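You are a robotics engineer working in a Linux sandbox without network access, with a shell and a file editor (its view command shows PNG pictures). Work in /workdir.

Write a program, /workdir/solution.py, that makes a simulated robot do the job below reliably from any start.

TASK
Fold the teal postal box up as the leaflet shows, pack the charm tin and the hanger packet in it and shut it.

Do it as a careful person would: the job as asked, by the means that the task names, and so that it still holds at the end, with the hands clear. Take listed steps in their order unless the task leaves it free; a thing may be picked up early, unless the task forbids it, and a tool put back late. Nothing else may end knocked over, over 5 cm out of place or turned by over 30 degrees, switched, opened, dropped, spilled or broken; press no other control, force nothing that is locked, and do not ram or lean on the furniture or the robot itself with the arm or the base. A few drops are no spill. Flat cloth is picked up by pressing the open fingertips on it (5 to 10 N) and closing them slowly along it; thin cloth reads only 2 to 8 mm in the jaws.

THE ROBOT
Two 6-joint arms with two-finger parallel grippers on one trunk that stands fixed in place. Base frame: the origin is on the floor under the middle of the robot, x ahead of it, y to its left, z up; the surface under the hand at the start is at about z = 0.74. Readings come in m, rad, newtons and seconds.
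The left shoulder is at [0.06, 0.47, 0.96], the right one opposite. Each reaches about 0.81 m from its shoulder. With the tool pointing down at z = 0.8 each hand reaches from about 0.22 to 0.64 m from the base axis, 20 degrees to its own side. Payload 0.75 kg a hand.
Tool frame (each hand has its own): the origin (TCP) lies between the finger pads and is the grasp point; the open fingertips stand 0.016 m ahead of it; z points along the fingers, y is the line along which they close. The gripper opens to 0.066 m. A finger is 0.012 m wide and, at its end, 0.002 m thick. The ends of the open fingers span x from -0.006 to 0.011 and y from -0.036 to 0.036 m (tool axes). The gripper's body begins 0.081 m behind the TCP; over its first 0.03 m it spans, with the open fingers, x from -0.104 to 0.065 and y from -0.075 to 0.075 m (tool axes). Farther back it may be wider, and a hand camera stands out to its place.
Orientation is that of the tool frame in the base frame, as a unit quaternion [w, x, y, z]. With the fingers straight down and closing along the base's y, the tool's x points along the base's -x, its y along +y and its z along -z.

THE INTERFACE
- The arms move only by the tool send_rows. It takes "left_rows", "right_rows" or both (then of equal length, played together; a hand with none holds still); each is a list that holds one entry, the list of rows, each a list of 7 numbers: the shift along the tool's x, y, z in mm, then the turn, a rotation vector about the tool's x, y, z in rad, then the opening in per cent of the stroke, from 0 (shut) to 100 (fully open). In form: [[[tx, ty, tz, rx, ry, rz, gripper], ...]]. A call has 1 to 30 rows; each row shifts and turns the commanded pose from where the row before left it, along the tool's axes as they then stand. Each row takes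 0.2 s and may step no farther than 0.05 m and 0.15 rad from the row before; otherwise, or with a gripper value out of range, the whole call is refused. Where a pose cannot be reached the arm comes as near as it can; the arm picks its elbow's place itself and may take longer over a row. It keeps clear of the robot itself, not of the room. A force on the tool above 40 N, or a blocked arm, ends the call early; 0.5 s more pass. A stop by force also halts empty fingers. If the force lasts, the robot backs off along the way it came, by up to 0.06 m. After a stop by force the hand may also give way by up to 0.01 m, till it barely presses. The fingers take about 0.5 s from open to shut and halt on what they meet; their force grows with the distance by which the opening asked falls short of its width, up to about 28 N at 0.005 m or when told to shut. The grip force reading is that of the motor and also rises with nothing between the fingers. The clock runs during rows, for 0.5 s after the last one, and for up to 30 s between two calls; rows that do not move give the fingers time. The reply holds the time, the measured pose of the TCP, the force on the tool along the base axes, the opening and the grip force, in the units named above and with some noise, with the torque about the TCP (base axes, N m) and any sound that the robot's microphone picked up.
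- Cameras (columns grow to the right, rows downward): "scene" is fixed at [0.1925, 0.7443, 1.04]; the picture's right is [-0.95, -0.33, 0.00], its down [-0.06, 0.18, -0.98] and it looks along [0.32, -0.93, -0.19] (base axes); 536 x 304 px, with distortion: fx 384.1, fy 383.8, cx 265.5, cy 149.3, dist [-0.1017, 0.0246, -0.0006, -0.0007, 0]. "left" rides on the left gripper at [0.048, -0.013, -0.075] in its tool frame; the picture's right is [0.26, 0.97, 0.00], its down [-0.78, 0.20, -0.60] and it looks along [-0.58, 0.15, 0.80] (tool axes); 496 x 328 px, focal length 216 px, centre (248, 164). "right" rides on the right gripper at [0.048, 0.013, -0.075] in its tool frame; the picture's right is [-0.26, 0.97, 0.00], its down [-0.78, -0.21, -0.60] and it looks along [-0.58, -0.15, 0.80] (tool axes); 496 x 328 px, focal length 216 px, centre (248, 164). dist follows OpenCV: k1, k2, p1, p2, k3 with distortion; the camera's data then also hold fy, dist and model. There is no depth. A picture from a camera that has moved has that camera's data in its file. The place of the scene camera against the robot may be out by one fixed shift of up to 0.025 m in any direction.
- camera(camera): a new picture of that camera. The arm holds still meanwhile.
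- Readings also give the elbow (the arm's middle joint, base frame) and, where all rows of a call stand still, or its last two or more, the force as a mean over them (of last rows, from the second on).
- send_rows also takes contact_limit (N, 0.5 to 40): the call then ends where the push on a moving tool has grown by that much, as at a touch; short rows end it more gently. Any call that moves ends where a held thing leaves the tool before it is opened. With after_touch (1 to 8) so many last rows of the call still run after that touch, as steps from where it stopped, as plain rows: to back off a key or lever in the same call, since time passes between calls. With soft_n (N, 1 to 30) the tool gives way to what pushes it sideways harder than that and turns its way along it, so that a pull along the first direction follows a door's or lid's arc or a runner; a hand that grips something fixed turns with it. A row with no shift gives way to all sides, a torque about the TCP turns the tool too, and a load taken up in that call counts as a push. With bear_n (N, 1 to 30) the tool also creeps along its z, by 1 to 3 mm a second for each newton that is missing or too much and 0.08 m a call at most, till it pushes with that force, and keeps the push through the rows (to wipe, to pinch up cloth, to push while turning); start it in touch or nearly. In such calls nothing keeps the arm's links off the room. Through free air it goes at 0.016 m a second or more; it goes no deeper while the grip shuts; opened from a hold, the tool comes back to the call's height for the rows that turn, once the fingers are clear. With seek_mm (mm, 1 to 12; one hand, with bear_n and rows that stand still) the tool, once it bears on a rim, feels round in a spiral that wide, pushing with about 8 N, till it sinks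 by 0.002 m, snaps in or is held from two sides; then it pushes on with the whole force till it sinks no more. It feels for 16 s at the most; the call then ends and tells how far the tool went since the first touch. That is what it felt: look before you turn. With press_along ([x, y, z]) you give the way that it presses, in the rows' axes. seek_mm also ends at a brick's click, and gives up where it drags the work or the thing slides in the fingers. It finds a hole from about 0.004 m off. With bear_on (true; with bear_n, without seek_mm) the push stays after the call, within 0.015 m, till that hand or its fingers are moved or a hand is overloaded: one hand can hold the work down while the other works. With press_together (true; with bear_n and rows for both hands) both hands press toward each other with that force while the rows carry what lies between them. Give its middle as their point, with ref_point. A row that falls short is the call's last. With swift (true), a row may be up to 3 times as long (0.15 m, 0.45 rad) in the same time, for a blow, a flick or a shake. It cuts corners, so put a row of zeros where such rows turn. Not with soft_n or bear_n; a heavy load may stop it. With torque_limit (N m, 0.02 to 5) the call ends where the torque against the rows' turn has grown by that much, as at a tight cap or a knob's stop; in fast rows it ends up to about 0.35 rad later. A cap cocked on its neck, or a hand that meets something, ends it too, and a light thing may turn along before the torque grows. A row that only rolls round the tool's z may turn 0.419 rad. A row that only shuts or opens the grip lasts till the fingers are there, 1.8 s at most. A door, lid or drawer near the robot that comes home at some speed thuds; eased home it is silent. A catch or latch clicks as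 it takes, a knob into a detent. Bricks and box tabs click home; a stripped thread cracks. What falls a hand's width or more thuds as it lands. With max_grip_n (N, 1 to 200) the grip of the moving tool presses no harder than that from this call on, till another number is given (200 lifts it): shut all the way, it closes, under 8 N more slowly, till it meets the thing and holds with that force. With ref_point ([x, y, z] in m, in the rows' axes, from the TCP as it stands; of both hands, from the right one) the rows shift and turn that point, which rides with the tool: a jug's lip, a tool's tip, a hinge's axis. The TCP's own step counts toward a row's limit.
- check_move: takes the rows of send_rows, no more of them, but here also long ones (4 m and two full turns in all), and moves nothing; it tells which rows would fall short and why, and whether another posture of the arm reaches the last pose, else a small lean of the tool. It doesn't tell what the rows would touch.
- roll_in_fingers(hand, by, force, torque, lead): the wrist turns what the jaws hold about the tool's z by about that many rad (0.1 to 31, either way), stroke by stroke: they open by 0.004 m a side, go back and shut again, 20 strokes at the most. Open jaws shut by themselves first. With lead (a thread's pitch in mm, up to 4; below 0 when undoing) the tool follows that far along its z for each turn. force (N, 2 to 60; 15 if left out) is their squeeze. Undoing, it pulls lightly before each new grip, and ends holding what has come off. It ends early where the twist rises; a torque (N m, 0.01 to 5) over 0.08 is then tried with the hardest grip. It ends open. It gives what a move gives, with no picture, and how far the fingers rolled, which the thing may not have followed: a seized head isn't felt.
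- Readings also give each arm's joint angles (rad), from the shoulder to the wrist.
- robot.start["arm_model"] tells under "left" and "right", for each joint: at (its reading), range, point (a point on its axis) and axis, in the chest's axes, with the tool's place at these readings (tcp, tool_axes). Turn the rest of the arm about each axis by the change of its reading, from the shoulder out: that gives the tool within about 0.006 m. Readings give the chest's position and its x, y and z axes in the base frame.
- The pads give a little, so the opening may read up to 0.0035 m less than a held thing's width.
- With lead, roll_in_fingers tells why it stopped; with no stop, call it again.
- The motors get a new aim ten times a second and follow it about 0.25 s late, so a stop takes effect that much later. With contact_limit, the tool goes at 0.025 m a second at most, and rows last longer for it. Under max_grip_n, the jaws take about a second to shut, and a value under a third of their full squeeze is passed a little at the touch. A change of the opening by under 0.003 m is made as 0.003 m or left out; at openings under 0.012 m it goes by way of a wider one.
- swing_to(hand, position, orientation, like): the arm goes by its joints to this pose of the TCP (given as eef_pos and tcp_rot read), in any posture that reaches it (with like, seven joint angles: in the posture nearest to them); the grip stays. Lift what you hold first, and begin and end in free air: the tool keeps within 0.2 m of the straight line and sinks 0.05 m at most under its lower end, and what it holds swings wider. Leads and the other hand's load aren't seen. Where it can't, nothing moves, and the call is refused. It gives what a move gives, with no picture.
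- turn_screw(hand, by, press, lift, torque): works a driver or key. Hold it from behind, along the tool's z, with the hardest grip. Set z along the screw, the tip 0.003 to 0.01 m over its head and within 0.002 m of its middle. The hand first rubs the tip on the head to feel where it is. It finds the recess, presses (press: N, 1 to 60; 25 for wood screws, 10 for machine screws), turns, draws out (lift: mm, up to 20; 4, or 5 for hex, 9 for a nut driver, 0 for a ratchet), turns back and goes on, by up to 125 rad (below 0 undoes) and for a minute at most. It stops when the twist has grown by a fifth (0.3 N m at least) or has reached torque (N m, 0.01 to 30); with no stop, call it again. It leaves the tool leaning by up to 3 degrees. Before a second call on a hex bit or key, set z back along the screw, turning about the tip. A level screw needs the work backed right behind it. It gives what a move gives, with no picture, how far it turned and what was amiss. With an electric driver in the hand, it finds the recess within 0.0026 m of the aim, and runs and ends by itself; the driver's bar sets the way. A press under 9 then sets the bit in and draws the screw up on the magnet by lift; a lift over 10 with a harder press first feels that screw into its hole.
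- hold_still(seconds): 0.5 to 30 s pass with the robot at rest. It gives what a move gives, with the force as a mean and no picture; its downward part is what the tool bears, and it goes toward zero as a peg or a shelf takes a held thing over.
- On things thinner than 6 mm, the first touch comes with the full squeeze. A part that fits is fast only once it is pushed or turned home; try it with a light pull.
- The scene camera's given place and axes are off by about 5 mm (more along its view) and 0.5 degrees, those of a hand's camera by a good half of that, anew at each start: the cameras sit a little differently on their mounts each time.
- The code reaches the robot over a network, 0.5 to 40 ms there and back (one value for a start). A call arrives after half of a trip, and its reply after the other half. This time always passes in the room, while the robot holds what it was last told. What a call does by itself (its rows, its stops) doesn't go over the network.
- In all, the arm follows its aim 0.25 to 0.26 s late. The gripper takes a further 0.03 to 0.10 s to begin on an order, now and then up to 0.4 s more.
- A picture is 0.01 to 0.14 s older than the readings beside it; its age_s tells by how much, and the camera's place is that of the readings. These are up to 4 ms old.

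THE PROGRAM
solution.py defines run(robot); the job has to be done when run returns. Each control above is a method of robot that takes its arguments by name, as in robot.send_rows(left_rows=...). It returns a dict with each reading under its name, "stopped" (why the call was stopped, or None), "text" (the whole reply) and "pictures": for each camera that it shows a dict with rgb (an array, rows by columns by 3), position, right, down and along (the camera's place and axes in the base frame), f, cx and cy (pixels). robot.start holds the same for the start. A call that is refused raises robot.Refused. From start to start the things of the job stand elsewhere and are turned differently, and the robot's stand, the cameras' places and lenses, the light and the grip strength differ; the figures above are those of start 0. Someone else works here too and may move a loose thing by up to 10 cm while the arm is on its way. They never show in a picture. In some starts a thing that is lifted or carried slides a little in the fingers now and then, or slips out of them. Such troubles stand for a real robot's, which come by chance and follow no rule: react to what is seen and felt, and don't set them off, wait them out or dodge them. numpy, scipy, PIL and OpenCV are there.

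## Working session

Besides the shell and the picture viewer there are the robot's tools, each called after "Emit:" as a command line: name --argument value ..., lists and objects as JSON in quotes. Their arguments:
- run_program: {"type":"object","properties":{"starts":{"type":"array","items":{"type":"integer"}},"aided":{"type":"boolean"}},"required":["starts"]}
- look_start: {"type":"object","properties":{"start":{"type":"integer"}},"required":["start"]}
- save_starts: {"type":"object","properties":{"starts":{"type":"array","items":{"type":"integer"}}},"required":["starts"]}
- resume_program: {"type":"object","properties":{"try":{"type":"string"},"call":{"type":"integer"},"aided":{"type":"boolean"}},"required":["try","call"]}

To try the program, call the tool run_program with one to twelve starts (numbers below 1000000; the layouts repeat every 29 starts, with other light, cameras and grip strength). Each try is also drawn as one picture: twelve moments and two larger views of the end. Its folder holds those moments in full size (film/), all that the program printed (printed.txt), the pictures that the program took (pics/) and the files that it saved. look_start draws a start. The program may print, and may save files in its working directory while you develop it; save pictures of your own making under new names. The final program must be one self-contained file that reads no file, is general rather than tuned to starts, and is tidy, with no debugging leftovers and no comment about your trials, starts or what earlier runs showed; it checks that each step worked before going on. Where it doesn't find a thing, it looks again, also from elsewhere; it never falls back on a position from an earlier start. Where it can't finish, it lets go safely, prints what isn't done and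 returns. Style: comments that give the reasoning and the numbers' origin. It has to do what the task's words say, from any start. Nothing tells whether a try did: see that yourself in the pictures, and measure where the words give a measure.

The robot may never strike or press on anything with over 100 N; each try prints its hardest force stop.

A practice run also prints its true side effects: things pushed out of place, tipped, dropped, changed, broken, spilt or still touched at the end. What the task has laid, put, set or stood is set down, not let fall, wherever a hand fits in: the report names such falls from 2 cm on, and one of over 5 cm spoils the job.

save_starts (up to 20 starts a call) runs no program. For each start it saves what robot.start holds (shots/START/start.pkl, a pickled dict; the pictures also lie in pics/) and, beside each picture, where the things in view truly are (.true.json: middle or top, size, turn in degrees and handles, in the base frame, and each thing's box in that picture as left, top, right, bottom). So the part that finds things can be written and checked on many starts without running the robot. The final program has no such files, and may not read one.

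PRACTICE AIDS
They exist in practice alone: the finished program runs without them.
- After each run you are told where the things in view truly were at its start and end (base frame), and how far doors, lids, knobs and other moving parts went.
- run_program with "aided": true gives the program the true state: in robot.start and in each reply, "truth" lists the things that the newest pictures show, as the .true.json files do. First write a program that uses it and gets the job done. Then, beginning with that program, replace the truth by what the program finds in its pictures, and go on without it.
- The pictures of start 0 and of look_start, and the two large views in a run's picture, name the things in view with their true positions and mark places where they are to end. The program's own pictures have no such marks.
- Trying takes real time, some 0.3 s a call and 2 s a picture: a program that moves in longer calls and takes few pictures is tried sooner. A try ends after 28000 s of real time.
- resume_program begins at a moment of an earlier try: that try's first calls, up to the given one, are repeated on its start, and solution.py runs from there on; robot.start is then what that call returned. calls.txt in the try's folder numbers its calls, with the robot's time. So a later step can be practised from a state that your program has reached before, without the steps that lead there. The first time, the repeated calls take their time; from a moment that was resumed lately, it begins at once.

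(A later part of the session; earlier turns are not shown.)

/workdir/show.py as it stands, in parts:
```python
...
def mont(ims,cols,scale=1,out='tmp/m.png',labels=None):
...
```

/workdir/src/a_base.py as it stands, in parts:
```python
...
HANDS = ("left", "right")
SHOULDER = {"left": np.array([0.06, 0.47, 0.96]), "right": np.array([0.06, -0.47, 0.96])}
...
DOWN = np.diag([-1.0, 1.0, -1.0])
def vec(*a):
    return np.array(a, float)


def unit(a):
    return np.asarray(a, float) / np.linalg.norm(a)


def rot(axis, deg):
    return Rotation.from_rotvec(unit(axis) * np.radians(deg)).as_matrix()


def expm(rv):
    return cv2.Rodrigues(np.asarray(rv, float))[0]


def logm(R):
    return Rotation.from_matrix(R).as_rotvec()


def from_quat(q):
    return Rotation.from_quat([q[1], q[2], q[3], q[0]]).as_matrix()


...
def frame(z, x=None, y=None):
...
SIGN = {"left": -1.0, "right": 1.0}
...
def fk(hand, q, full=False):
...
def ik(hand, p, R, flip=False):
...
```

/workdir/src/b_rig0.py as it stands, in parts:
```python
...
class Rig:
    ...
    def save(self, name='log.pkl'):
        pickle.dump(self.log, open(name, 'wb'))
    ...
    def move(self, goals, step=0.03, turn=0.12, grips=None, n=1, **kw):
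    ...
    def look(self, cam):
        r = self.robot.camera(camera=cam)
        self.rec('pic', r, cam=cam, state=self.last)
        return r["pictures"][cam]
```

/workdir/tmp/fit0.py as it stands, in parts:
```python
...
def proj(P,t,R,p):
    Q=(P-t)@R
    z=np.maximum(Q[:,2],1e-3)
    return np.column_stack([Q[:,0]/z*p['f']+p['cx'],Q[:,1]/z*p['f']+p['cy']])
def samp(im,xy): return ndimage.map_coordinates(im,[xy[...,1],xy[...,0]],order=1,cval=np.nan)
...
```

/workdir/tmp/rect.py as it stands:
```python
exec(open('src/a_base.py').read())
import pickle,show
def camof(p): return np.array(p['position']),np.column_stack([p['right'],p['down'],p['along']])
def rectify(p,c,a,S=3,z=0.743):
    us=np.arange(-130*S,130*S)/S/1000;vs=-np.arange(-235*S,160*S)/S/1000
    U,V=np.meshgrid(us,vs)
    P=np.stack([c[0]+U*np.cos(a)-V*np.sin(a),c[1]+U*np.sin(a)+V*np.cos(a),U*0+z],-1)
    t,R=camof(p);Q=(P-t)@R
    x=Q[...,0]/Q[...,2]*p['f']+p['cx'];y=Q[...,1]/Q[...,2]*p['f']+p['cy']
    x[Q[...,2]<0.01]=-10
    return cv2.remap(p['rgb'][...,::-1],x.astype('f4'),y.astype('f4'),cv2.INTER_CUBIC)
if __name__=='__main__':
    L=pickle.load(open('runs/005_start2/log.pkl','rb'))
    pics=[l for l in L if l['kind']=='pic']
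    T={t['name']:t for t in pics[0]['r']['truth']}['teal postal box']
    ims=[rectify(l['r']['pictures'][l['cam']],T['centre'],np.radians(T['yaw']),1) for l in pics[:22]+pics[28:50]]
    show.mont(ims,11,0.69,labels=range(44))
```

View /workdir/tmp/m.png

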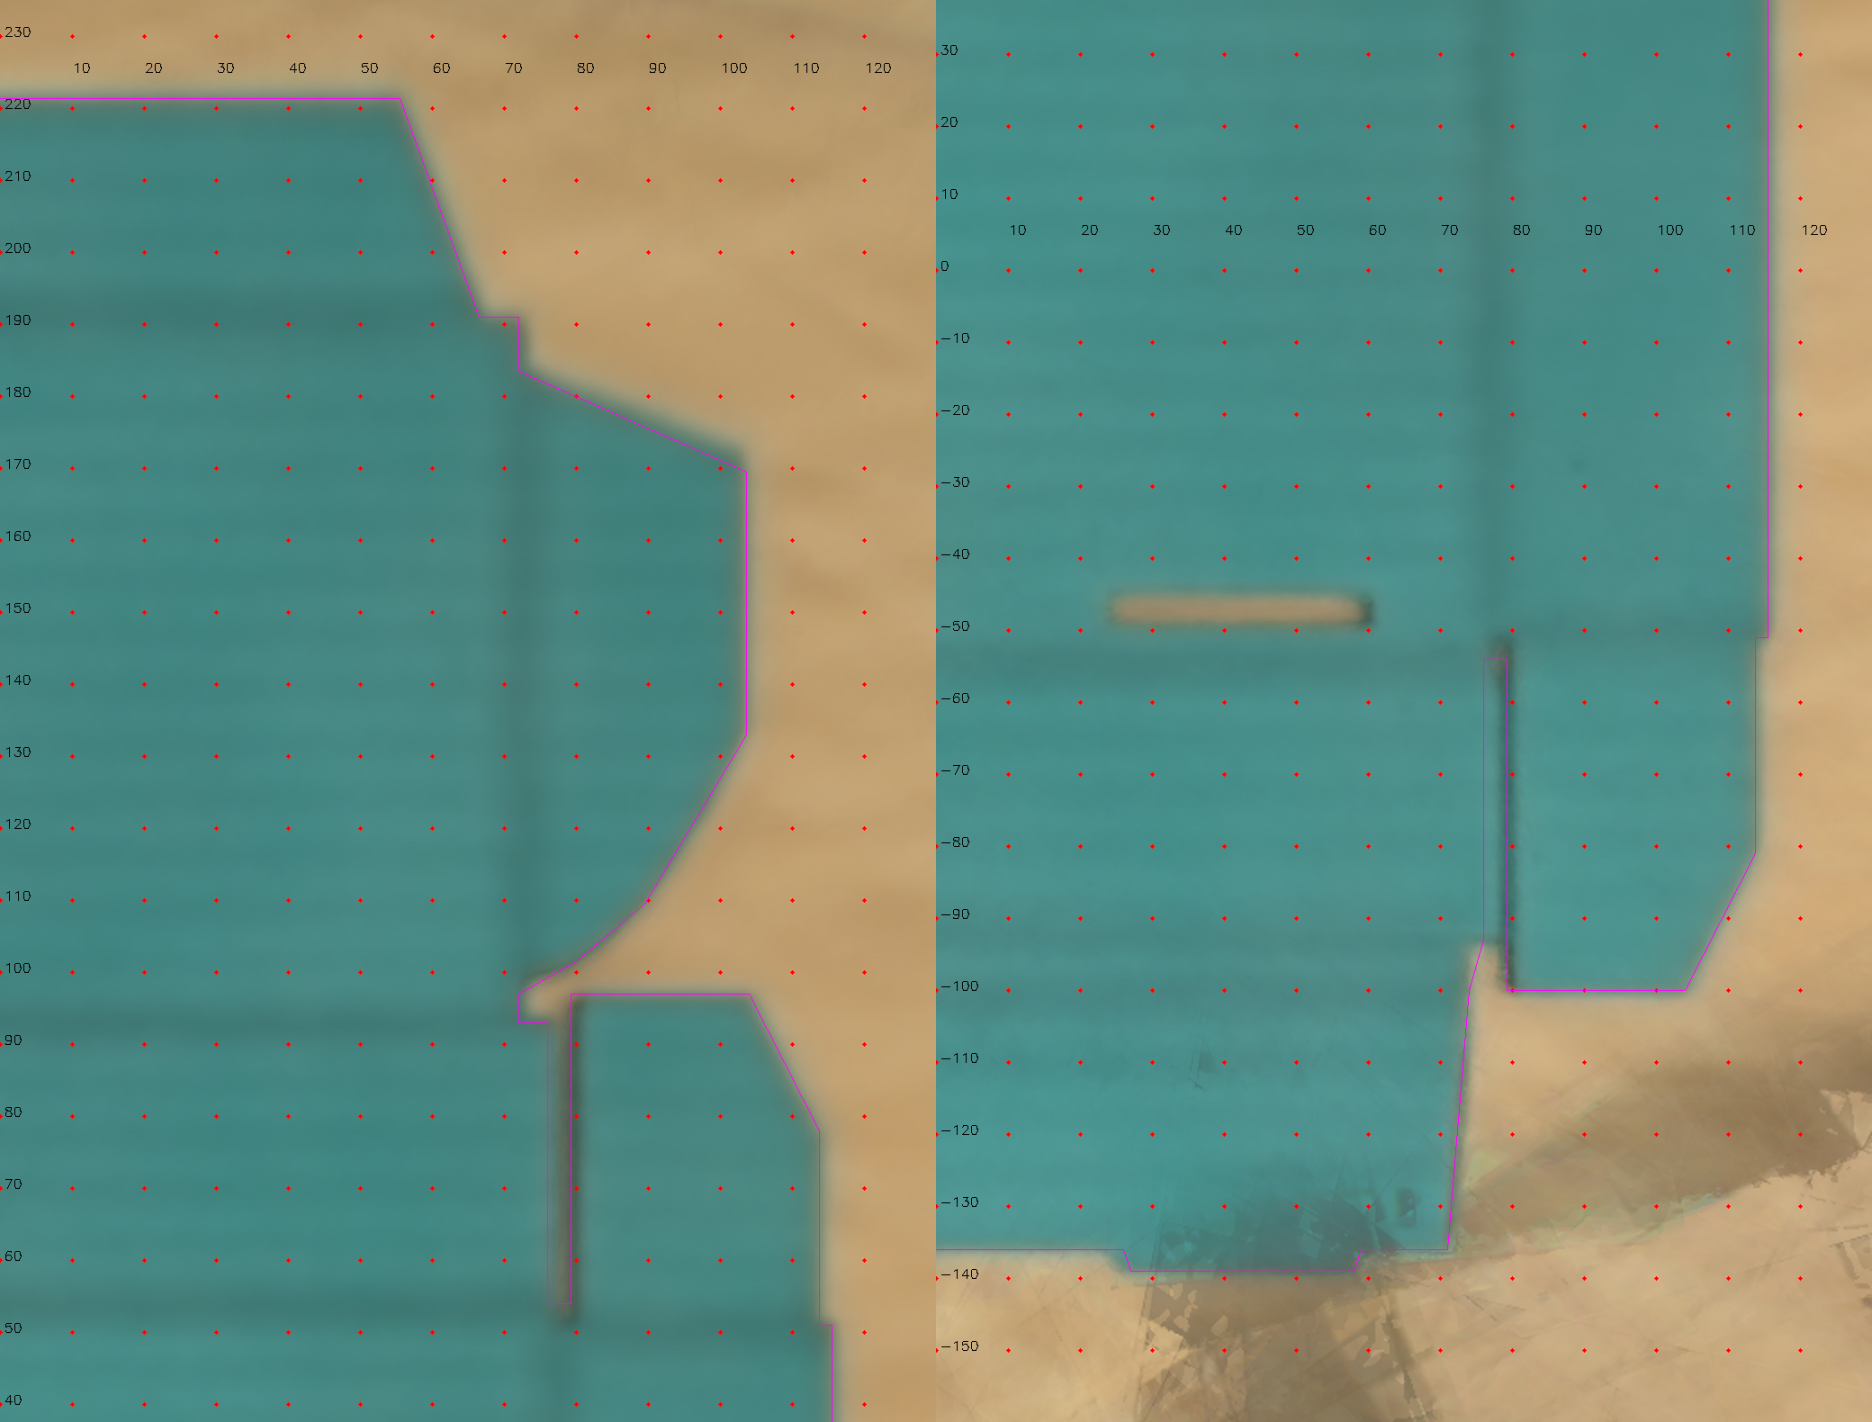

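```bash
cd /workdir; echo "[(0,-136),(25,-136),(26,-139),(58,-139),(59,-136),(71,-136),(74,-100),(74,-93.2),(77.5,-93.2),(77.5,-51),(79.3,-51),(79.3,-100),(104,-100),(113.8,-81),(113.8,-51),(115.5,-51),(115.5,51),(113.8,51),(113.8,78),(104,97),(79.3,97),(79.3,51),(76.5,51),(76.5,93),(72,93),(72,97),(80,101.5),(89.5,109.5),(103.8,133),(103.8,171.3),(72,185),(72,191),(66.7,191),(55.5,221.3),(0,221.3)]" > tmp/half.txt; python3 tmp/fit0.py 2>&1 | grep -v Warn
cat > tmp/kin.py <<'E'
exec(open('src/a_base.py').read())
import pickle
np.set_printoptions(precision=2,suppress=True,linewidth=200)
F=pickle.load(open('tmp/fits.pkl','rb'))
def grav(h,q):
    p,R,ax,pt=fk(h,q,True)
    ms=[(0.8,(pt[1]+pt[2])/2,1),(0.7,(pt[2]+pt[3])/2,2),(0.9,pt[3]+R[:,2]*0.085,5)]
    return np.array([sum(np.cross(c-pt[j],-9.81*m*Z)@ax[j] for m,c,k in ms if k>=j) for j in range(6)])
for mode in ['off','off+cam','off+cam+grav','off+cam+base','off+cam+base+grav','off+cam+base+grav+lag','off+cam+base+gain','off+cam+base+grav+gain']:
 print(mode)
 for run in ['005_start2','005_start10','005_start6']:
  for h in HANDS:
    D=[]
    for (r,c,st,cmd,t0,R0,t,R,n,e,cov) in F:
        if r!=run or c!=h: continue
        p=np.array(st[h+'_eef_pos']);Rt=from_quat(st[h+'_tcp_rot'])
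        q=ik(h,p,Rt)[0]
        C=cov*0.6**2+np.diag([0.0003]*3+[0.001]*3)**2
        D.append((q,Rt.T@(t0-p),Rt.T@R0,t,R,np.linalg.cholesky(np.linalg.inv(C)).T,grav(h,q),np.tanh((ik(h,*cmd[h])[0]-q)/0.004)))
    qm=np.mean([d[0] for d in D],0)
    def err(x,d):
        q,ct,cR,t,R,W,g,lag=d
        p,Rt=fk(h,q+x[:6]+('grav' in mode)*x[12:18]*g*0.1+('lag' in mode)*x[24:30]*lag+('gain' in mode)*x[30:36]*(q-qm))
        if 'base' in mode: B=expm(x[21:24]);p=SHOULDER[h]+B@(p-SHOULDER[h])+x[18:21];Rt=B@Rt
        if 'cam' in mode: ct=ct+x[6:9];cR=expm(x[9:12])@cR
        return np.r_[p+Rt@ct-t,logm(Rt@cR@R.T)]
    pri=np.r_[[.05]*6,[.003]*3,[.01]*3,[.1]*6,[.005]*3,[.02]*3,[.01]*6,[.03]*6]
    o=least_squares(lambda x:np.r_[np.concatenate([d[5]@err(x,d) for d in D]),x/pri],np.zeros(36),x_scale=0.01)
    E=np.array([err(o.x,d) for d in D]);x=o.x
    print(' ',run[-2:],h[0],'chi %.1f'%np.sqrt(np.mean(o.fun[:-36]**2)),'mm %.1f deg %.2f'%(E[:,:3].std(0).mean()*1e3,np.degrees(E[:,3:].std(0).mean())),*([] if len(mode)<17 else ['off',np.degrees(x[:6]),'cam',x[6:9]*1e3,np.degrees(x[9:12]),'g',np.degrees(x[13:17])*.1,'base',x[18:21]*1e3,np.degrees(x[21:24]),np.degrees(x[24:30]) if 'lag' in mode else np.degrees(x[30:36]) if 'gain' in mode else '']))
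E
python3 tmp/kin.py
```

```text
138 0.17907533826595765
off
  t2 l chi 3.5 mm 2.0 deg 0.34
  t2 r chi 3.6 mm 1.4 deg 0.24
  10 l chi 5.6 mm 2.7 deg 0.33
  10 r chi 8.8 mm 6.4 deg 0.91
  t6 l chi 16.5 mm 22.7 deg 2.89
  t6 r chi 3.8 mm 2.0 deg 0.34
off+cam
  t2 l chi 1.7 mm 2.0 deg 0.32
  t2 r chi 1.1 mm 1.0 deg 0.16
  10 l chi 1.8 mm 1.8 deg 0.26
  10 r chi 8.1 mm 6.5 deg 0.96
  t6 l chi 16.2 mm 22.6 deg 2.88
  t6 r chi 1.6 mm 1.7 deg 0.27
off+cam+grav
  t2 l chi 1.6 mm 2.0 deg 0.32
  t2 r chi 1.0 mm 1.0 deg 0.16
  10 l chi 1.8 mm 1.8 deg 0.26
  10 r chi 8.0 mm 6.6 deg 0.95
  t6 l chi 16.0 mm 22.4 deg 2.90
  t6 r chi 1.5 mm 1.7 deg 0.27
off+cam+base
  t2 l chi 1.3 mm 1.8 deg 0.29
  t2 r chi 1.0 mm 0.9 deg 0.15
  10 l chi 1.3 mm 1.5 deg 0.22
  10 r chi 7.5 mm 6.3 deg 0.85
  t6 l chi 15.9 mm 22.2 deg 2.88
  t6 r chi 1.3 mm 1.4 deg 0.25
off+cam+base+grav
  t2 l chi 1.3 mm 1.7 deg 0.28 off [-0.97  0.91 -0.56  2.51  1.3  -2.26] cam [-2.63  1.58  0.58] [-0.25 -0.17  0.06] g [-0.02 -0.02  0.47  0.26] base [0.86 1.43 2.12] [-0.71  0.14  0.16] 
  t2 r chi 0.9 mm 0.9 deg 0.15 off [ 0.83  0.13  0.06 -2.09 -0.54  0.15] cam [-1.75 -0.54  3.88] [-0.11 -0.6  -0.02] g [-0.02 -0.03  0.12  0.31] base [-0.57 -0.87 -1.14] [0.25 0.03 0.13] 
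  10 l chi 1.3 mm 1.5 deg 0.22 off [-0.76 -0.19 -0.1   3.71 -0.86 -1.04] cam [-5.53  3.6   5.51] [-0.38 -0.22 -0.06] g [-0.    0.06  0.03  0.1 ] base [ 0.79  4.91 -0.73] [-0.48  0.24  0.12] 
  10 r chi 7.4 mm 6.4 deg 0.86 off [-1.82 -3.24  1.94  4.75  1.66 -2.42] cam [-3.96 -0.5  -8.3 ] [-0.28 -0.14 -0.03] g [ 0.16 -0.35 -0.77 -0.67] base [  3.27  -0.16 -22.98] [ 0.08  0.24 -0.29] 
  t6 l chi 15.8 mm 22.0 deg 2.90 off [-3.17  2.23 -0.98  8.09 -2.45 -0.74] cam [ 4.49  1.41 11.39] [-0.38 -0.48 -0.13] g [ 0.03  0.66  3.92 -0.57] base [-8.76 -0.81 25.45] [-1.88 -1.07  0.51] 
  t6 r chi 1.2 mm 1.3 deg 0.24 off [ 0.11  0.28 -0.21 -0.83 -0.89  2.36] cam [-1.76 -0.8   7.51] [ 0.17 -0.65  0.05] g [-0.03  0.01  0.37  0.43] base [-3.68 -0.63  2.1 ] [0.32 0.4  0.02] 
off+cam+base+grav+lag
  t2 l chi 1.3 mm 1.7 deg 0.29 off [-0.98  0.8  -0.4   2.49  1.33 -2.28] cam [-2.76  1.62  0.64] [-0.24 -0.15  0.06] g [-0.02 -0.09  0.22  0.23] base [0.45 1.6  1.93] [-0.6   0.23  0.16] [-0.01 -0.02 -0.03 -0.07 -0.01 -0.06]
  t2 r chi 0.9 mm 0.9 deg 0.14 off [ 0.85  0.03  0.13 -2.11 -0.49  0.16] cam [-1.93 -0.67  3.7 ] [-0.1  -0.57 -0.01] g [-0.03 -0.06  0.1   0.27] base [-0.67 -1.1  -2.18] [0.14 0.05 0.14] [-0.02  0.01 -0.02 -0.11 -0.02 -0.1 ]
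  10 l chi 1.2 mm 1.5 deg 0.23 off [-0.77 -0.19 -0.06  3.76 -0.89 -1.05] cam [-5.59  3.68  5.54] [-0.36 -0.19 -0.05] g [-0.01  0.04 -0.05  0.14] base [ 0.46  4.94 -0.89] [-0.46  0.26  0.12] [-0.03 -0.01 -0.03 -0.12 -0.04 -0.08]
  10 r chi 7.3 mm 6.3 deg 0.85 off [-1.76 -1.9   1.74  4.71  1.51 -2.4 ] cam [-3.68 -0.42 -7.3 ] [-0.2  -0.23 -0.04] g [ 0.13 -0.32 -0.18 -0.53] base [  3.66  -0.9  -19.53] [ 0.76 -0.12 -0.28] [ 0.14 -0.03 -0.02  0.26 -0.01  0.55]
  t6 l chi 15.7 mm 22.0 deg 2.89 off [-3.23  1.73 -0.8   8.17 -2.32 -0.81] cam [ 4.17  1.77 10.68] [-0.4  -0.59 -0.14] g [ 0.06  0.75  4.31 -0.82] base [-7.43 -3.21 24.29] [-1.9  -1.14  0.52] [0.36 0.1  0.21 0.26 0.12 0.18]
  t6 r chi 1.2 mm 1.3 deg 0.24 off [ 0.12  0.36 -0.35 -0.8  -0.93  2.35] cam [-1.73 -0.82  7.64] [ 0.16 -0.64  0.06] g [-0.03  0.06  0.44  0.4 ] base [-3.51 -0.61  2.36] [0.38 0.34 0.02] [-0.04  0.03  0.02 -0.03  0.   -0.04]
off+cam+base+gain
  t2 l chi 1.2 mm 1.8 deg 0.29 off [-0.97  0.7  -0.78  2.53  1.33 -2.29] cam [-2.48  1.68 -0.87] [-0.24 -0.21  0.06] g [-0. -0.  0.  0.] base [0.48 1.25 1.22] [-0.5   0.25  0.16] [-0.31 -0.24 -0.11 -0.14 -0.05 -0.09]
  t2 r chi 0.9 mm 0.9 deg 0.13 off [ 0.84 -0.13 -0.33 -2.06 -0.45  0.18] cam [-2.   -0.5   2.56] [-0.1  -0.55 -0.03] g [ 0. -0. -0. -0.] base [-1.32 -1.67 -2.58] [-0.01  0.19  0.13] [-0.3  -0.23 -0.06  0.02 -0.12 -0.13]
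  10 l chi 1.3 mm 1.5 deg 0.24 off [-0.76 -0.26  0.15  3.74 -0.86 -1.03] cam [-5.62  3.68  4.54] [-0.35 -0.21 -0.06] g [ 0. -0.  0.  0.] base [ 0.75  4.38 -2.16] [-0.48  0.15  0.12] [-0.13 -0.17 -0.22 -0.07 -0.07 -0.09]
  10 r chi 7.3 mm 6.2 deg 0.87 off [-1.73  1.55  0.42  4.76  0.95 -2.58] cam [-2.82  0.12 -8.46] [-0.14 -0.27 -0.04] g [ 0. -0. -0.  0.] base [  3.63  -2.17 -16.55] [ 2.33 -1.3  -0.28] [-0.58 -0.14 -0.49 -0.68 -0.01  0.22]
  t6 l chi 15.7 mm 22.1 deg 2.87 off [-3.12 -0.57  0.23  7.48 -0.95  0.  ] cam [ 2.72  2.33 16.76] [-0.19 -0.39 -0.16] g [-0. -0. -0.  0.] base [-10.64   2.57  24.11] [0.5  0.41 0.5 ] [ 1.72  2.53  2.24 -0.56  1.6   0.15]
  t6 r chi 1.3 mm 1.4 deg 0.24 off [ 0.09 -0.2  -0.16 -0.82 -0.74  2.36] cam [-1.94 -0.85  6.72] [ 0.16 -0.6   0.06] g [-0.  0. -0.  0.] base [-3.83 -0.07  0.32] [0.16 0.41 0.01] [ 0.01 -0.06 -0.   -0.16 -0.08 -0.07]
off+cam+base+grav+gain
  t2 l chi 1.2 mm 1.8 deg 0.29 off [-0.99  2.51 -1.12  2.53  1.23 -2.32] cam [-2.58  1.7  -0.47] [-0.23 -0.2   0.05] g [-0.2   0.12  0.26  0.33] base [0.44 1.12 1.43] [-0.86 -0.05  0.16] [-0.28  0.75 -0.15 -0.19 -0.01 -0.09]
  t2 r chi 0.8 mm 0.9 deg 0.13 off [ 0.84  0.69 -0.65 -2.09 -0.49  0.17] cam [-2.07 -0.48  2.74] [-0.1  -0.54 -0.02] g [-0.1   0.08 -0.14  0.2 ] base [-1.56 -1.97 -2.41] [0.07 0.14 0.13] [-0.32  0.25 -0.05 -0.06 -0.07 -0.14]
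  10 l chi 1.2 mm 1.6 deg 0.23 off [-0.78  1.66 -0.9   3.72 -0.89 -1.06] cam [-5.7   3.64  4.56] [-0.36 -0.21 -0.06] g [-0.25  0.28 -0.13 -0.07] base [ 0.32  4.78 -1.71] [-0.56  0.12  0.12] [-0.19  1.02 -0.2  -0.13 -0.12 -0.1 ]
  10 r chi 7.1 mm 6.1 deg 0.89 off [-1.76 -1.91  2.73  4.47  1.41 -2.43] cam [ -3.11  -0.28 -10.94] [-0.19 -0.23 -0.09] g [ 0.19 -0.69 -3.06  0.28] base [  3.56  -0.58 -22.62] [ 0.97 -0.27 -0.28] [-0.56 -1.26 -1.03 -1.27 -0.09  0.1 ]
  t6 l chi 14.9 mm 21.5 deg 2.94 off [ -3.24 -10.29  -5.86   7.11  -1.5   -0.06] cam [ 4.04  2.59 34.69] [-0.39 -0.64 -0.14] g [2.18 1.24 2.5  1.13] base [-18.54  13.97  52.1 ] [-0.99 -0.    0.52] [ 1.91 -4.85  7.37 -0.63  3.61  0.14]
  t6 r chi 1.2 mm 1.3 deg 0.24 off [ 0.1   1.43 -0.86 -0.84 -0.8   2.37] cam [-1.9  -0.75  7.33] [ 0.18 -0.62  0.06] g [-0.18  0.17  0.05  0.34] base [-3.94 -0.79  1.26] [0.38 0.31 0.02] [ 0.02  0.81  0.05 -0.22 -0.01 -0.07]
```

```bash
cd /workdir; cat > tmp/e2.py <<'E'
def run(robot):
    import os
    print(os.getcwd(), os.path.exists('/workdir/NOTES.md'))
    g=Rig(robot)
    g.move({'left':(vec(0.3,0.25,1.0),DOWN),'right':(vec(0.33,-0.2,0.9),DOWN)})
    Rl=frame(vec(0,-1,-0.36),x=-Z)
    g.move({'left':(vec(0.33,0.05,0.93),frame(vec(0,-1,-0.7),x=-Z))})
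    g.move({'left':(vec(0.33,-0.08,0.93),Rl),'right':(vec(0.33,-0.2,0.86),DOWN)})
    for op in [100,0]:
      for a in ([0,45,90,135,180] if op else [180,135,90,45,0]):
        g.move({'right':(vec(0.33,-0.2,0.86),rot(Z,a)@DOWN)},grips={'right':op},n=4)
        g.look('left')
    g.look('scene')
    g.save()
E
cat src/a_base.py src/b_rig0.py tmp/e2.py > solution.py
```

```text
(no output)
```

Emit:
run_program --starts '[2]'

```text
start 2: the program ran to its end; ended at 27 s after 24 calls; force stops 0; side effects: none; picture: runs/006_start2/film.png
truly, at the start (base frame, m): teal postal box middle [0.399, 0.024, 0.741], turned -123.0 degrees; charm tin middle [0.493, 0.212, 0.748], turned -138.0 degrees; teal postal box inside top [0.4, 0.023, 0.743], turned -123.0 degrees; hanger packet middle [0.531, -0.323, 0.748], turned 20.0 degrees; teal postal box wall top middle [0.318, 0.077, 0.741], turned to -0.0 degrees (shut 90.0, open 0.0); teal postal box inner wall middle [0.299, 0.089, 0.741], turned to 0.0 degrees (shut 90.0, open 0.0); teal postal box front wall middle [0.337, 0.064, 0.741], turned to -0.0 degrees (shut 90.0, open 0.0); teal postal box left front ear middle [0.389, 0.145, 0.741], turned to -0.0 degrees (shut 90.0, open 0.0); teal postal box left side middle [0.451, 0.104, 0.741], turned to 0.0 degrees (shut 90.0, open 0.0); teal postal box right front ear middle [0.283, -0.015, 0.741], turned to -0.0 degrees (shut 90.0, open 0.0); teal postal box right side middle [0.346, -0.057, 0.741], turned to 0.0 degrees (shut 90.0, open 0.0); teal postal box back wall middle [0.46, -0.017, 0.741], turned to -0.0 degrees (shut 90.0, open 0.0); teal postal box left back ear middle [0.512, 0.064, 0.741], turned to 0.0 degrees (shut 90.0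, open 0.0); teal postal box right back ear middle [0.407, -0.097, 0.741], turned to 0.0 degrees (shut 90.0, open 0.0); teal postal box lid middle [0.518, -0.055, 0.741], turned to -0.0 degrees (shut 90.0, open 0.0); teal postal box left lid wing middle [0.567, 0.016, 0.741], turned to 0.0 degrees (shut 90.0, open 0.0)
truly, at the end (base frame, m): teal postal box middle [0.399, 0.024, 0.741], turned -123.0 degrees; hanger packet middle [0.531, -0.323, 0.748], turned 20.0 degrees; teal postal box right back ear middle [0.407, -0.097, 0.741], turned to 0.0 degrees (shut 90.0, open 0.0); teal postal box right side middle [0.346, -0.057, 0.741], turned to 0.0 degrees (shut 90.0, open 0.0); teal postal box right lid wing middle [0.472, -0.128, 0.741], turned to 0.0 degrees (shut 90.0, open 0.0); teal postal box right front ear middle [0.283, -0.015, 0.741], turned to -0.0 degrees (shut 90.0, open 0.0); teal postal box back wall middle [0.46, -0.017, 0.741], turned to -0.0 degrees (shut 90.0, open 0.0); teal postal box front wall middle [0.337, 0.064, 0.741], turned to -0.0 degrees (shut 90.0, open 0.0); teal postal box wall top middle [0.318, 0.077, 0.741], turned to -0.0 degrees (shut 90.0, open 0.0); teal postal box lid middle [0.518, -0.055, 0.741], turned to -0.0 degrees (shut 90.0, open 0.0); teal postal box inner wall middle [0.299, 0.089, 0.741], turned to 0.0 degrees (shut 90.0, open 0.0); teal postal box lid flap middle [0.571, -0.09, 0.741], turned to 0.0 degrees (shut 90.0, open 0.0); teal postal box left back ear middle [0.512, 0.064, 0.741], turned to 0.0 degrees (shut 90.0, open 0.0); teal postal box left front ear middle [0.389, 0.145, 0.741], turned to -0.0 degrees (shut 90.0, open 0.0); teal postal box left lid wing middle [0.567, 0.016, 0.741], turned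 to 0.0 degrees (shut 90.0, open 0.0); glass cabochon middle [0.45, -0.55, 0.758], turned -90.0 degrees
truly, parts that move: teal postal box wall top turns from 90 (shut) to 0 (open) degrees: -0 at the start, -0 to -0 on the way, -0 at the end; teal postal box inner wall turns from 90 (shut) to 0 (open) degrees: 0 at the start, 0 to 0 on the way, 0 at the end; teal postal box front wall turns from 90 (shut) to 0 (open) degrees: -0 at the start, -0 to -0 on the way, -0 at the end; teal postal box left front ear turns from 90 (shut) to 0 (open) degrees: -0 at the start, -0 to -0 on the way, -0 at the end; teal postal box left side turns from 90 (shut) to 0 (open) degrees: 0 at the start, 0 to 0 on the way, 0 at the end; teal postal box right front ear turns from 90 (shut) to 0 (open) degrees: -0 at the start, -0 to -0 on the way, -0 at the end; teal postal box right side turns from 90 (shut) to 0 (open) degrees: 0 at the start, 0 to 0 on the way, 0 at the end; teal postal box back wall turns from 90 (shut) to 0 (open) degrees: -0 at the start, -0 to -0 on the way, -0 at the end
/workdir/runs/006_start2 True
```

```bash
cd /workdir; R=$(ls -d runs/*|tail -1); cat $R/printed.txt; python3 - <<E
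import cv2,show,glob,numpy as np
fs=sorted(glob.glob('$R/pics/*_left.png'))[1:]
show.mont([(255*(cv2.rotate(cv2.imread(f),cv2.ROTATE_180)/255.)**0.55).astype('u1') for f in fs],4,1)
E
```

```text
/workdir/runs/006_start2 True
```

View /workdir/tmp/m.png

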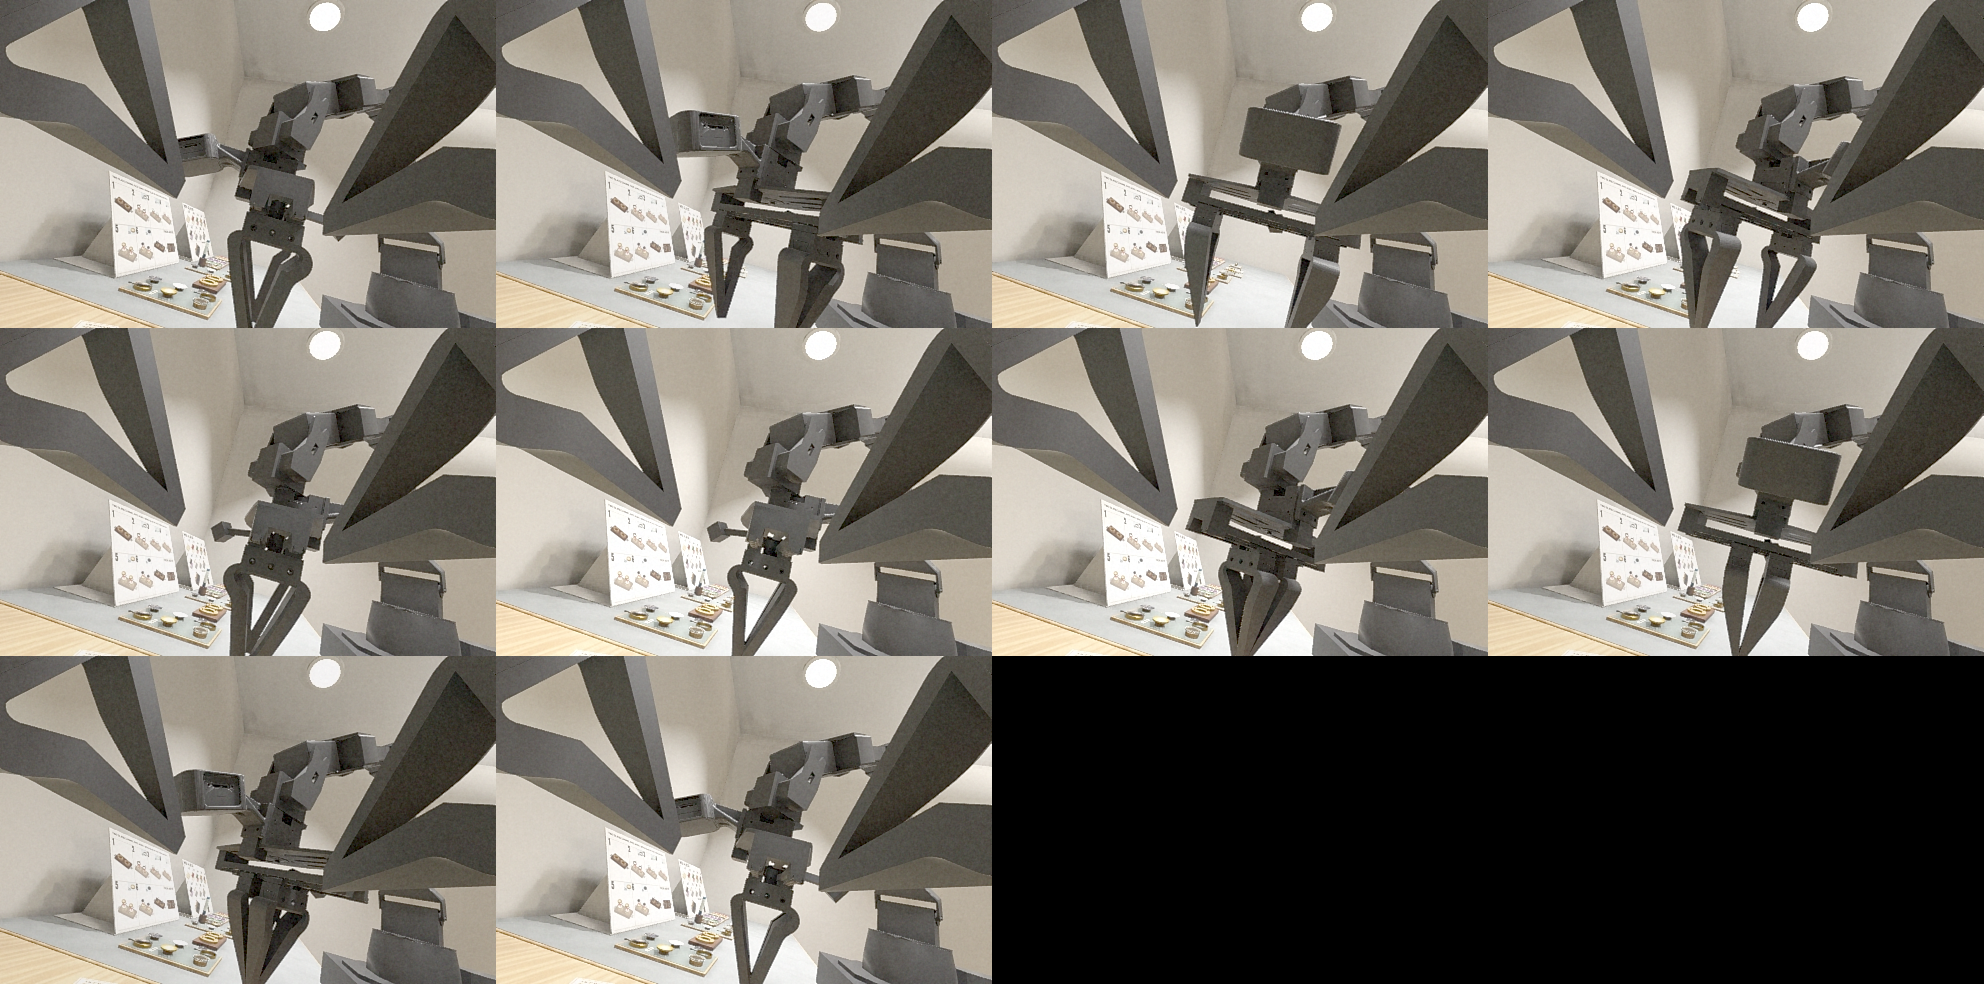

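```bash
cd /workdir; cat > tmp/t.py <<'E'
exec(open('src/a_base.py').read())
import pickle,show
np.set_printoptions(precision=2,suppress=True,linewidth=200)
ims=[]
for s in range(12):
    d=pickle.load(open(f'shots/{s}/start.pkl','rb'))
    o=[]
    for h in HANDS:
        p=d['pictures'][h];R=from_quat(d[h+'_tcp_rot'])
        o+=[R.T@(p['position']-d[h+'_eef_pos'])*1e3,(R.T@p['along'])*100,(R.T@p['right'])*100]
    if s<6: print(s,*o)
    ims.append(d['pictures']['left']['rgb'][80:180,140:350,::-1])
show.mont(ims,4,2.3)
E
python3 tmp/t.py
```

```text
0 [ 48.27 -12.05 -74.29] [-57.46  15.21  80.41] [25.49 96.69 -0.07] [ 47.03  12.67 -75.68] [-57.5  -15.38  80.36] [-25.77  96.63   0.06]
1 [ 48.5  -12.14 -74.49] [-57.64  15.25  80.28] [25.71 96.64  0.12] [ 47.1   13.13 -75.81] [-57.59 -15.33  80.31] [-25.63  96.66   0.07]
2 [ 47.55 -12.34 -74.8 ] [-57.57  15.31  80.31] [25.76 96.63  0.04] [ 47.33  11.77 -75.77] [-57.59 -15.29  80.3 ] [-25.61  96.67   0.05]
3 [ 48.1  -12.39 -74.43] [-57.66  15.22  80.28] [25.68 96.64  0.12] [ 47.51  12.03 -75.45] [-57.62 -15.31  80.27] [-25.61  96.65   0.05]
4 [ 48.44 -13.35 -74.52] [-57.87  15.22  80.12] [25.58 96.67  0.1 ] [ 48.78  13.44 -75.7 ] [-57.77 -15.25  80.18] [-25.64  96.66  -0.09]
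5 [ 47.64 -12.5  -74.38] [-57.68  15.23  80.26] [25.48 96.7  -0.04] [ 47.74  11.47 -75.67] [-57.59 -15.46  80.27] [-25.72  96.64   0.15]
```

View /workdir/tmp/m.png

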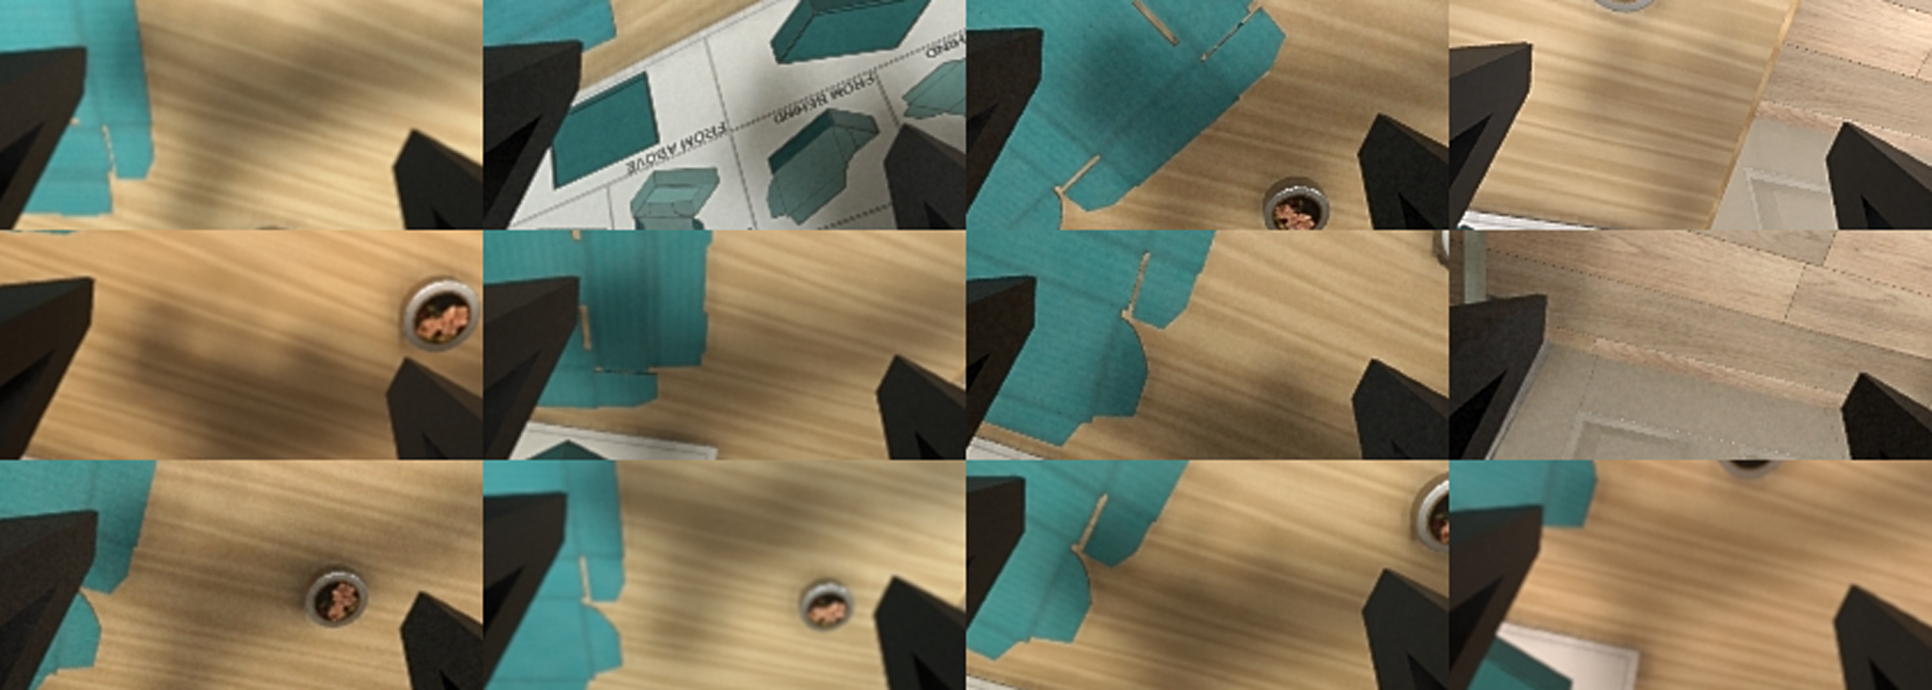

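```bash
cd /workdir; cat > tmp/fing.py <<'E'
import sys;sys.path[:0]=[".","tmp"]
from fit0 import *
np.set_printoptions(precision=2,suppress=True,linewidth=200)
def nominal(h):
    s=-SIGN[h]
    al=unit(vec(-0.5762,s*0.153,0.8028));r=unit(vec(s*0.2563,0.9666,0));r=unit(r-al*(r@al))
    return vec(0.048,-s*0.0125,-0.075),np.column_stack([r,np.cross(al,r),al])
data=[];gid=0
for s in range(29):
    d=pickle.load(open(f'shots/{s}/start.pkl','rb'))
    for h in HANDS: data.append((gid,h,d['pictures'][h],d[h+'_grip_width']));gid+=1
G0=gid
for run,s in [('005_start2',2),('005_start10',10),('005_start6',6)]:
    pics=[l for l in pickle.load(open(f'runs/{run}/log.pkl','rb')) if l['kind']=='pic']
    for l in pics[22:28]+pics[50:56]:
        h=l['cam'];data.append((2*s+(h=='right'),h,l['r']['pictures'][h],l['state'][h+'_grip_width']))
print([d[3] for d in data[58:70]])
# x0t,x1t,yit,yot,x0b,x1b,yib,yob,z0,z1
m=np.array([-4,4,0,2,-12,22,0,12,16,16.])
def verts(m,w,s):
    V=[(x,s*(w*500+y),z) for x,z in ((m[0],m[8]),(m[1],m[9])) for y in m[2:4]]+[(x,s*(w*500+y),-30) for x in m[4:6] for y in m[6:8]]
    return np.array(V)/1000
mo=np.zeros((G0,6))
def cam(h,c):
    t,R=nominal(h);return t+c[:3],expm(c[3:])@R
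for rng in [14,10,7,5,3,3]:
    obs=[]
    for g,h,p,w in data:
        t,R=cam(h,mo[g]);V=np.log(cv2.GaussianBlur(p['rgb'].astype('f4').sum(-1),(0,0),0.6)+30);Lin=cv2.GaussianBlur(p['rgb'].astype('f4').sum(-1),(0,0),0.6)
        for s in (-1,1):
            if w<0.025: continue
            xy=proj(verts(m,w,s),t,R,p);hull=cv2.convexHull(xy.astype('f4'),returnPoints=False)[:,0];cen=xy.mean(0)
            for a,b in zip(hull,np.roll(hull,-1)):
                if min(a,b)>3: continue
                a,b=min(a,b),max(a,b)
                L=np.linalg.norm(xy[a]-xy[b])
                if L<5: continue
                ts=np.linspace(0.25,0.75,4) if b<4 else np.linspace(0.03,0.85,10)
                d=(xy[b]-xy[a])/L;n=vec(d[1],-d[0]);n*=np.sign(n@(xy[a]-cen))
                for tt in ts:
                    P=verts(m,w,s);q=proj((P[a]+(P[b]-P[a])*tt)[None],t,R,p)[0]
                    ks=np.arange(-rng-2,rng+2.01,0.25);v=samp(V,q+ks[:,None]*n);gr=np.nan_to_num(v[12:]-v[:-12]);j=gr.argmax()
                    if gr[j]<0.6: continue
                    seg=samp(Lin,q+(ks[j]-1+np.arange(21)*.25)[:,None]*n)
                    if np.isnan(seg).any(): continue
                    f=np.clip((seg-seg[-1])/(seg[0]-seg[-1]),0,1);obs.append((g,h=='left',w,s,a,b,tt,*(q+n*(ks[j]-1+0.25*(f.sum()-.5))),*n))
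    O=np.array(obs);p=data[0][2]
    def res(x):
        mm=x[:10];M=x[10:].reshape(-1,6)
        ts=np.zeros((G0,3));Rs=np.zeros((G0,3,3))
        for g in range(G0): ts[g],Rs[g]=cam(HANDS[g%2],M[g])
        V=verts(mm,0,1);P=V[O[:,4].astype(int)]*(1-O[:,6:7])+V[O[:,5].astype(int)]*O[:,6:7];P[:,1]=(P[:,1]+O[:,2]/2)*O[:,3]
        gi=O[:,0].astype(int);Q=np.einsum('ni,nij->nj',P-ts[gi],Rs[gi]);xy=Q[:,:2]/Q[:,2:]*p['f']+[p['cx'],p['cy']]
        return np.r_[((xy-O[:,7:9])*O[:,9:11]).sum(1),(M/([.003]*3+[.005]*3)).ravel()*0.5,(mm-m)*0.05]
    from scipy.sparse import lil_matrix
    x0=np.r_[m,mo.ravel()];Sp=lil_matrix((len(res(x0)),len(x0)));Sp[:len(O),:10]=1
    for k in range(6): Sp[np.arange(len(O)),10+O[:,0].astype(int)*6+k]=1
    Sp[len(O)+np.arange(G0*6),10+np.arange(G0*6)]=1;Sp[len(O)+G0*6+np.arange(10),np.arange(10)]=1
    o=least_squares(res,x0,jac_sparsity=Sp,loss='soft_l1',f_scale=max(1,rng/4),x_scale=np.r_[[1]*10,([1e-3]*3+[5e-3]*3)*G0],max_nfev=40)
    m=o.x[:10];mo=o.x[10:].reshape(-1,6)
    print(rng,len(O),np.median(abs(o.fun[:len(O)])),m,mo.mean(0)*1e3,mo.std(0)*1e3)
print(mo[[4,5,20,21,12,13]]*1e3)
ims=[]
for g,h,p,w in data[58:62]+data[64:68]:
    t,R=cam(h,mo[g]);im=cv2.resize((255*(p['rgb'][...,::-1]/255.)**.6).astype('u1'),None,fx=2,fy=2)
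    for s in (-1,1):
        xy=proj(verts(m,w,s),t,R,p)*2+0.5;cv2.polylines(im,[cv2.convexHull((xy*16).astype('i4'))],True,(0,0,255),1,16,4)
    ims.append(im[100:600])
show.mont(ims[:2]+ims[5:7],2,1)
E
time python3 tmp/fing.py
```

```text
[0.0661, 0.05, 0.0329, 0.0161, 0.0, 0.0658, 0.0661, 0.05, 0.0329, 0.0171, 0.0, 0.0658]
14 3607 0.22131186680883896 [ -2.52   7.58   0.48   0.66 -17.41  18.98   4.22  21.73  14.14  18.62] [ 0.04 -0.02 -0.02  0.28 -0.32 -0.64] [2.45 1.4  2.66 8.25 4.55 7.54]
10 3788 0.13719319158691576 [ -1.51   7.88   0.35   3.24 -18.66  18.13   4.96  21.36  18.55  17.44] [ 0.01  0.08  0.6   0.67  0.09 -0.07] [2.35 1.63 2.94 5.36 4.09 3.8 ]
7 4418 0.11016496794719963 [ -1.73   8.07   0.36   2.27 -18.43  17.98   4.87  21.03  17.09  17.04] [-0.01 -0.06  0.09 -0.68  0.02 -0.6 ] [2.38 1.68 2.97 3.86 3.31 3.28]
5 3789 0.08717652185270086 [ -1.59   8.14   0.23   2.35 -18.18  17.85   4.74  21.42  16.62  16.67] [-0.01 -0.06  0.07 -0.82 -0.01 -0.48] [2.39 1.63 2.95 3.1  2.74 2.95]
3 4026 0.08707680966906656 [ -1.47   8.38   0.14   1.8  -17.76  17.89   4.51  21.16  16.26  16.4 ] [-0.02 -0.07  0.04 -0.93 -0.04 -0.46] [2.39 1.58 2.92 2.77 2.62 2.96]
3 3770 0.08089450651244084 [ -1.36   8.11   0.07   3.01 -17.86  17.85   4.56  21.28  16.12  16.07] [-0.02 -0.05  0.04 -0.87 -0.03 -0.37] [2.39 1.55 2.92 2.79 2.63 2.84]
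[[-2.72  1.67  0.96 -3.37  0.16  2.38]
 [-2.09  0.37  1.13 -1.48 -5.63  1.06]
 [-5.97  3.23  5.74 -5.84  0.41  2.63]
 [-5.15 -0.71  1.82 -6.06  1.17  3.1 ]
 [-0.25  2.08  2.46 -5.95  4.87  2.57]
 [-2.79 -0.22  4.91  2.05 -4.05  0.09]]
real	0m14.799s
user	0m14.750s
sys	0m0.112s
```

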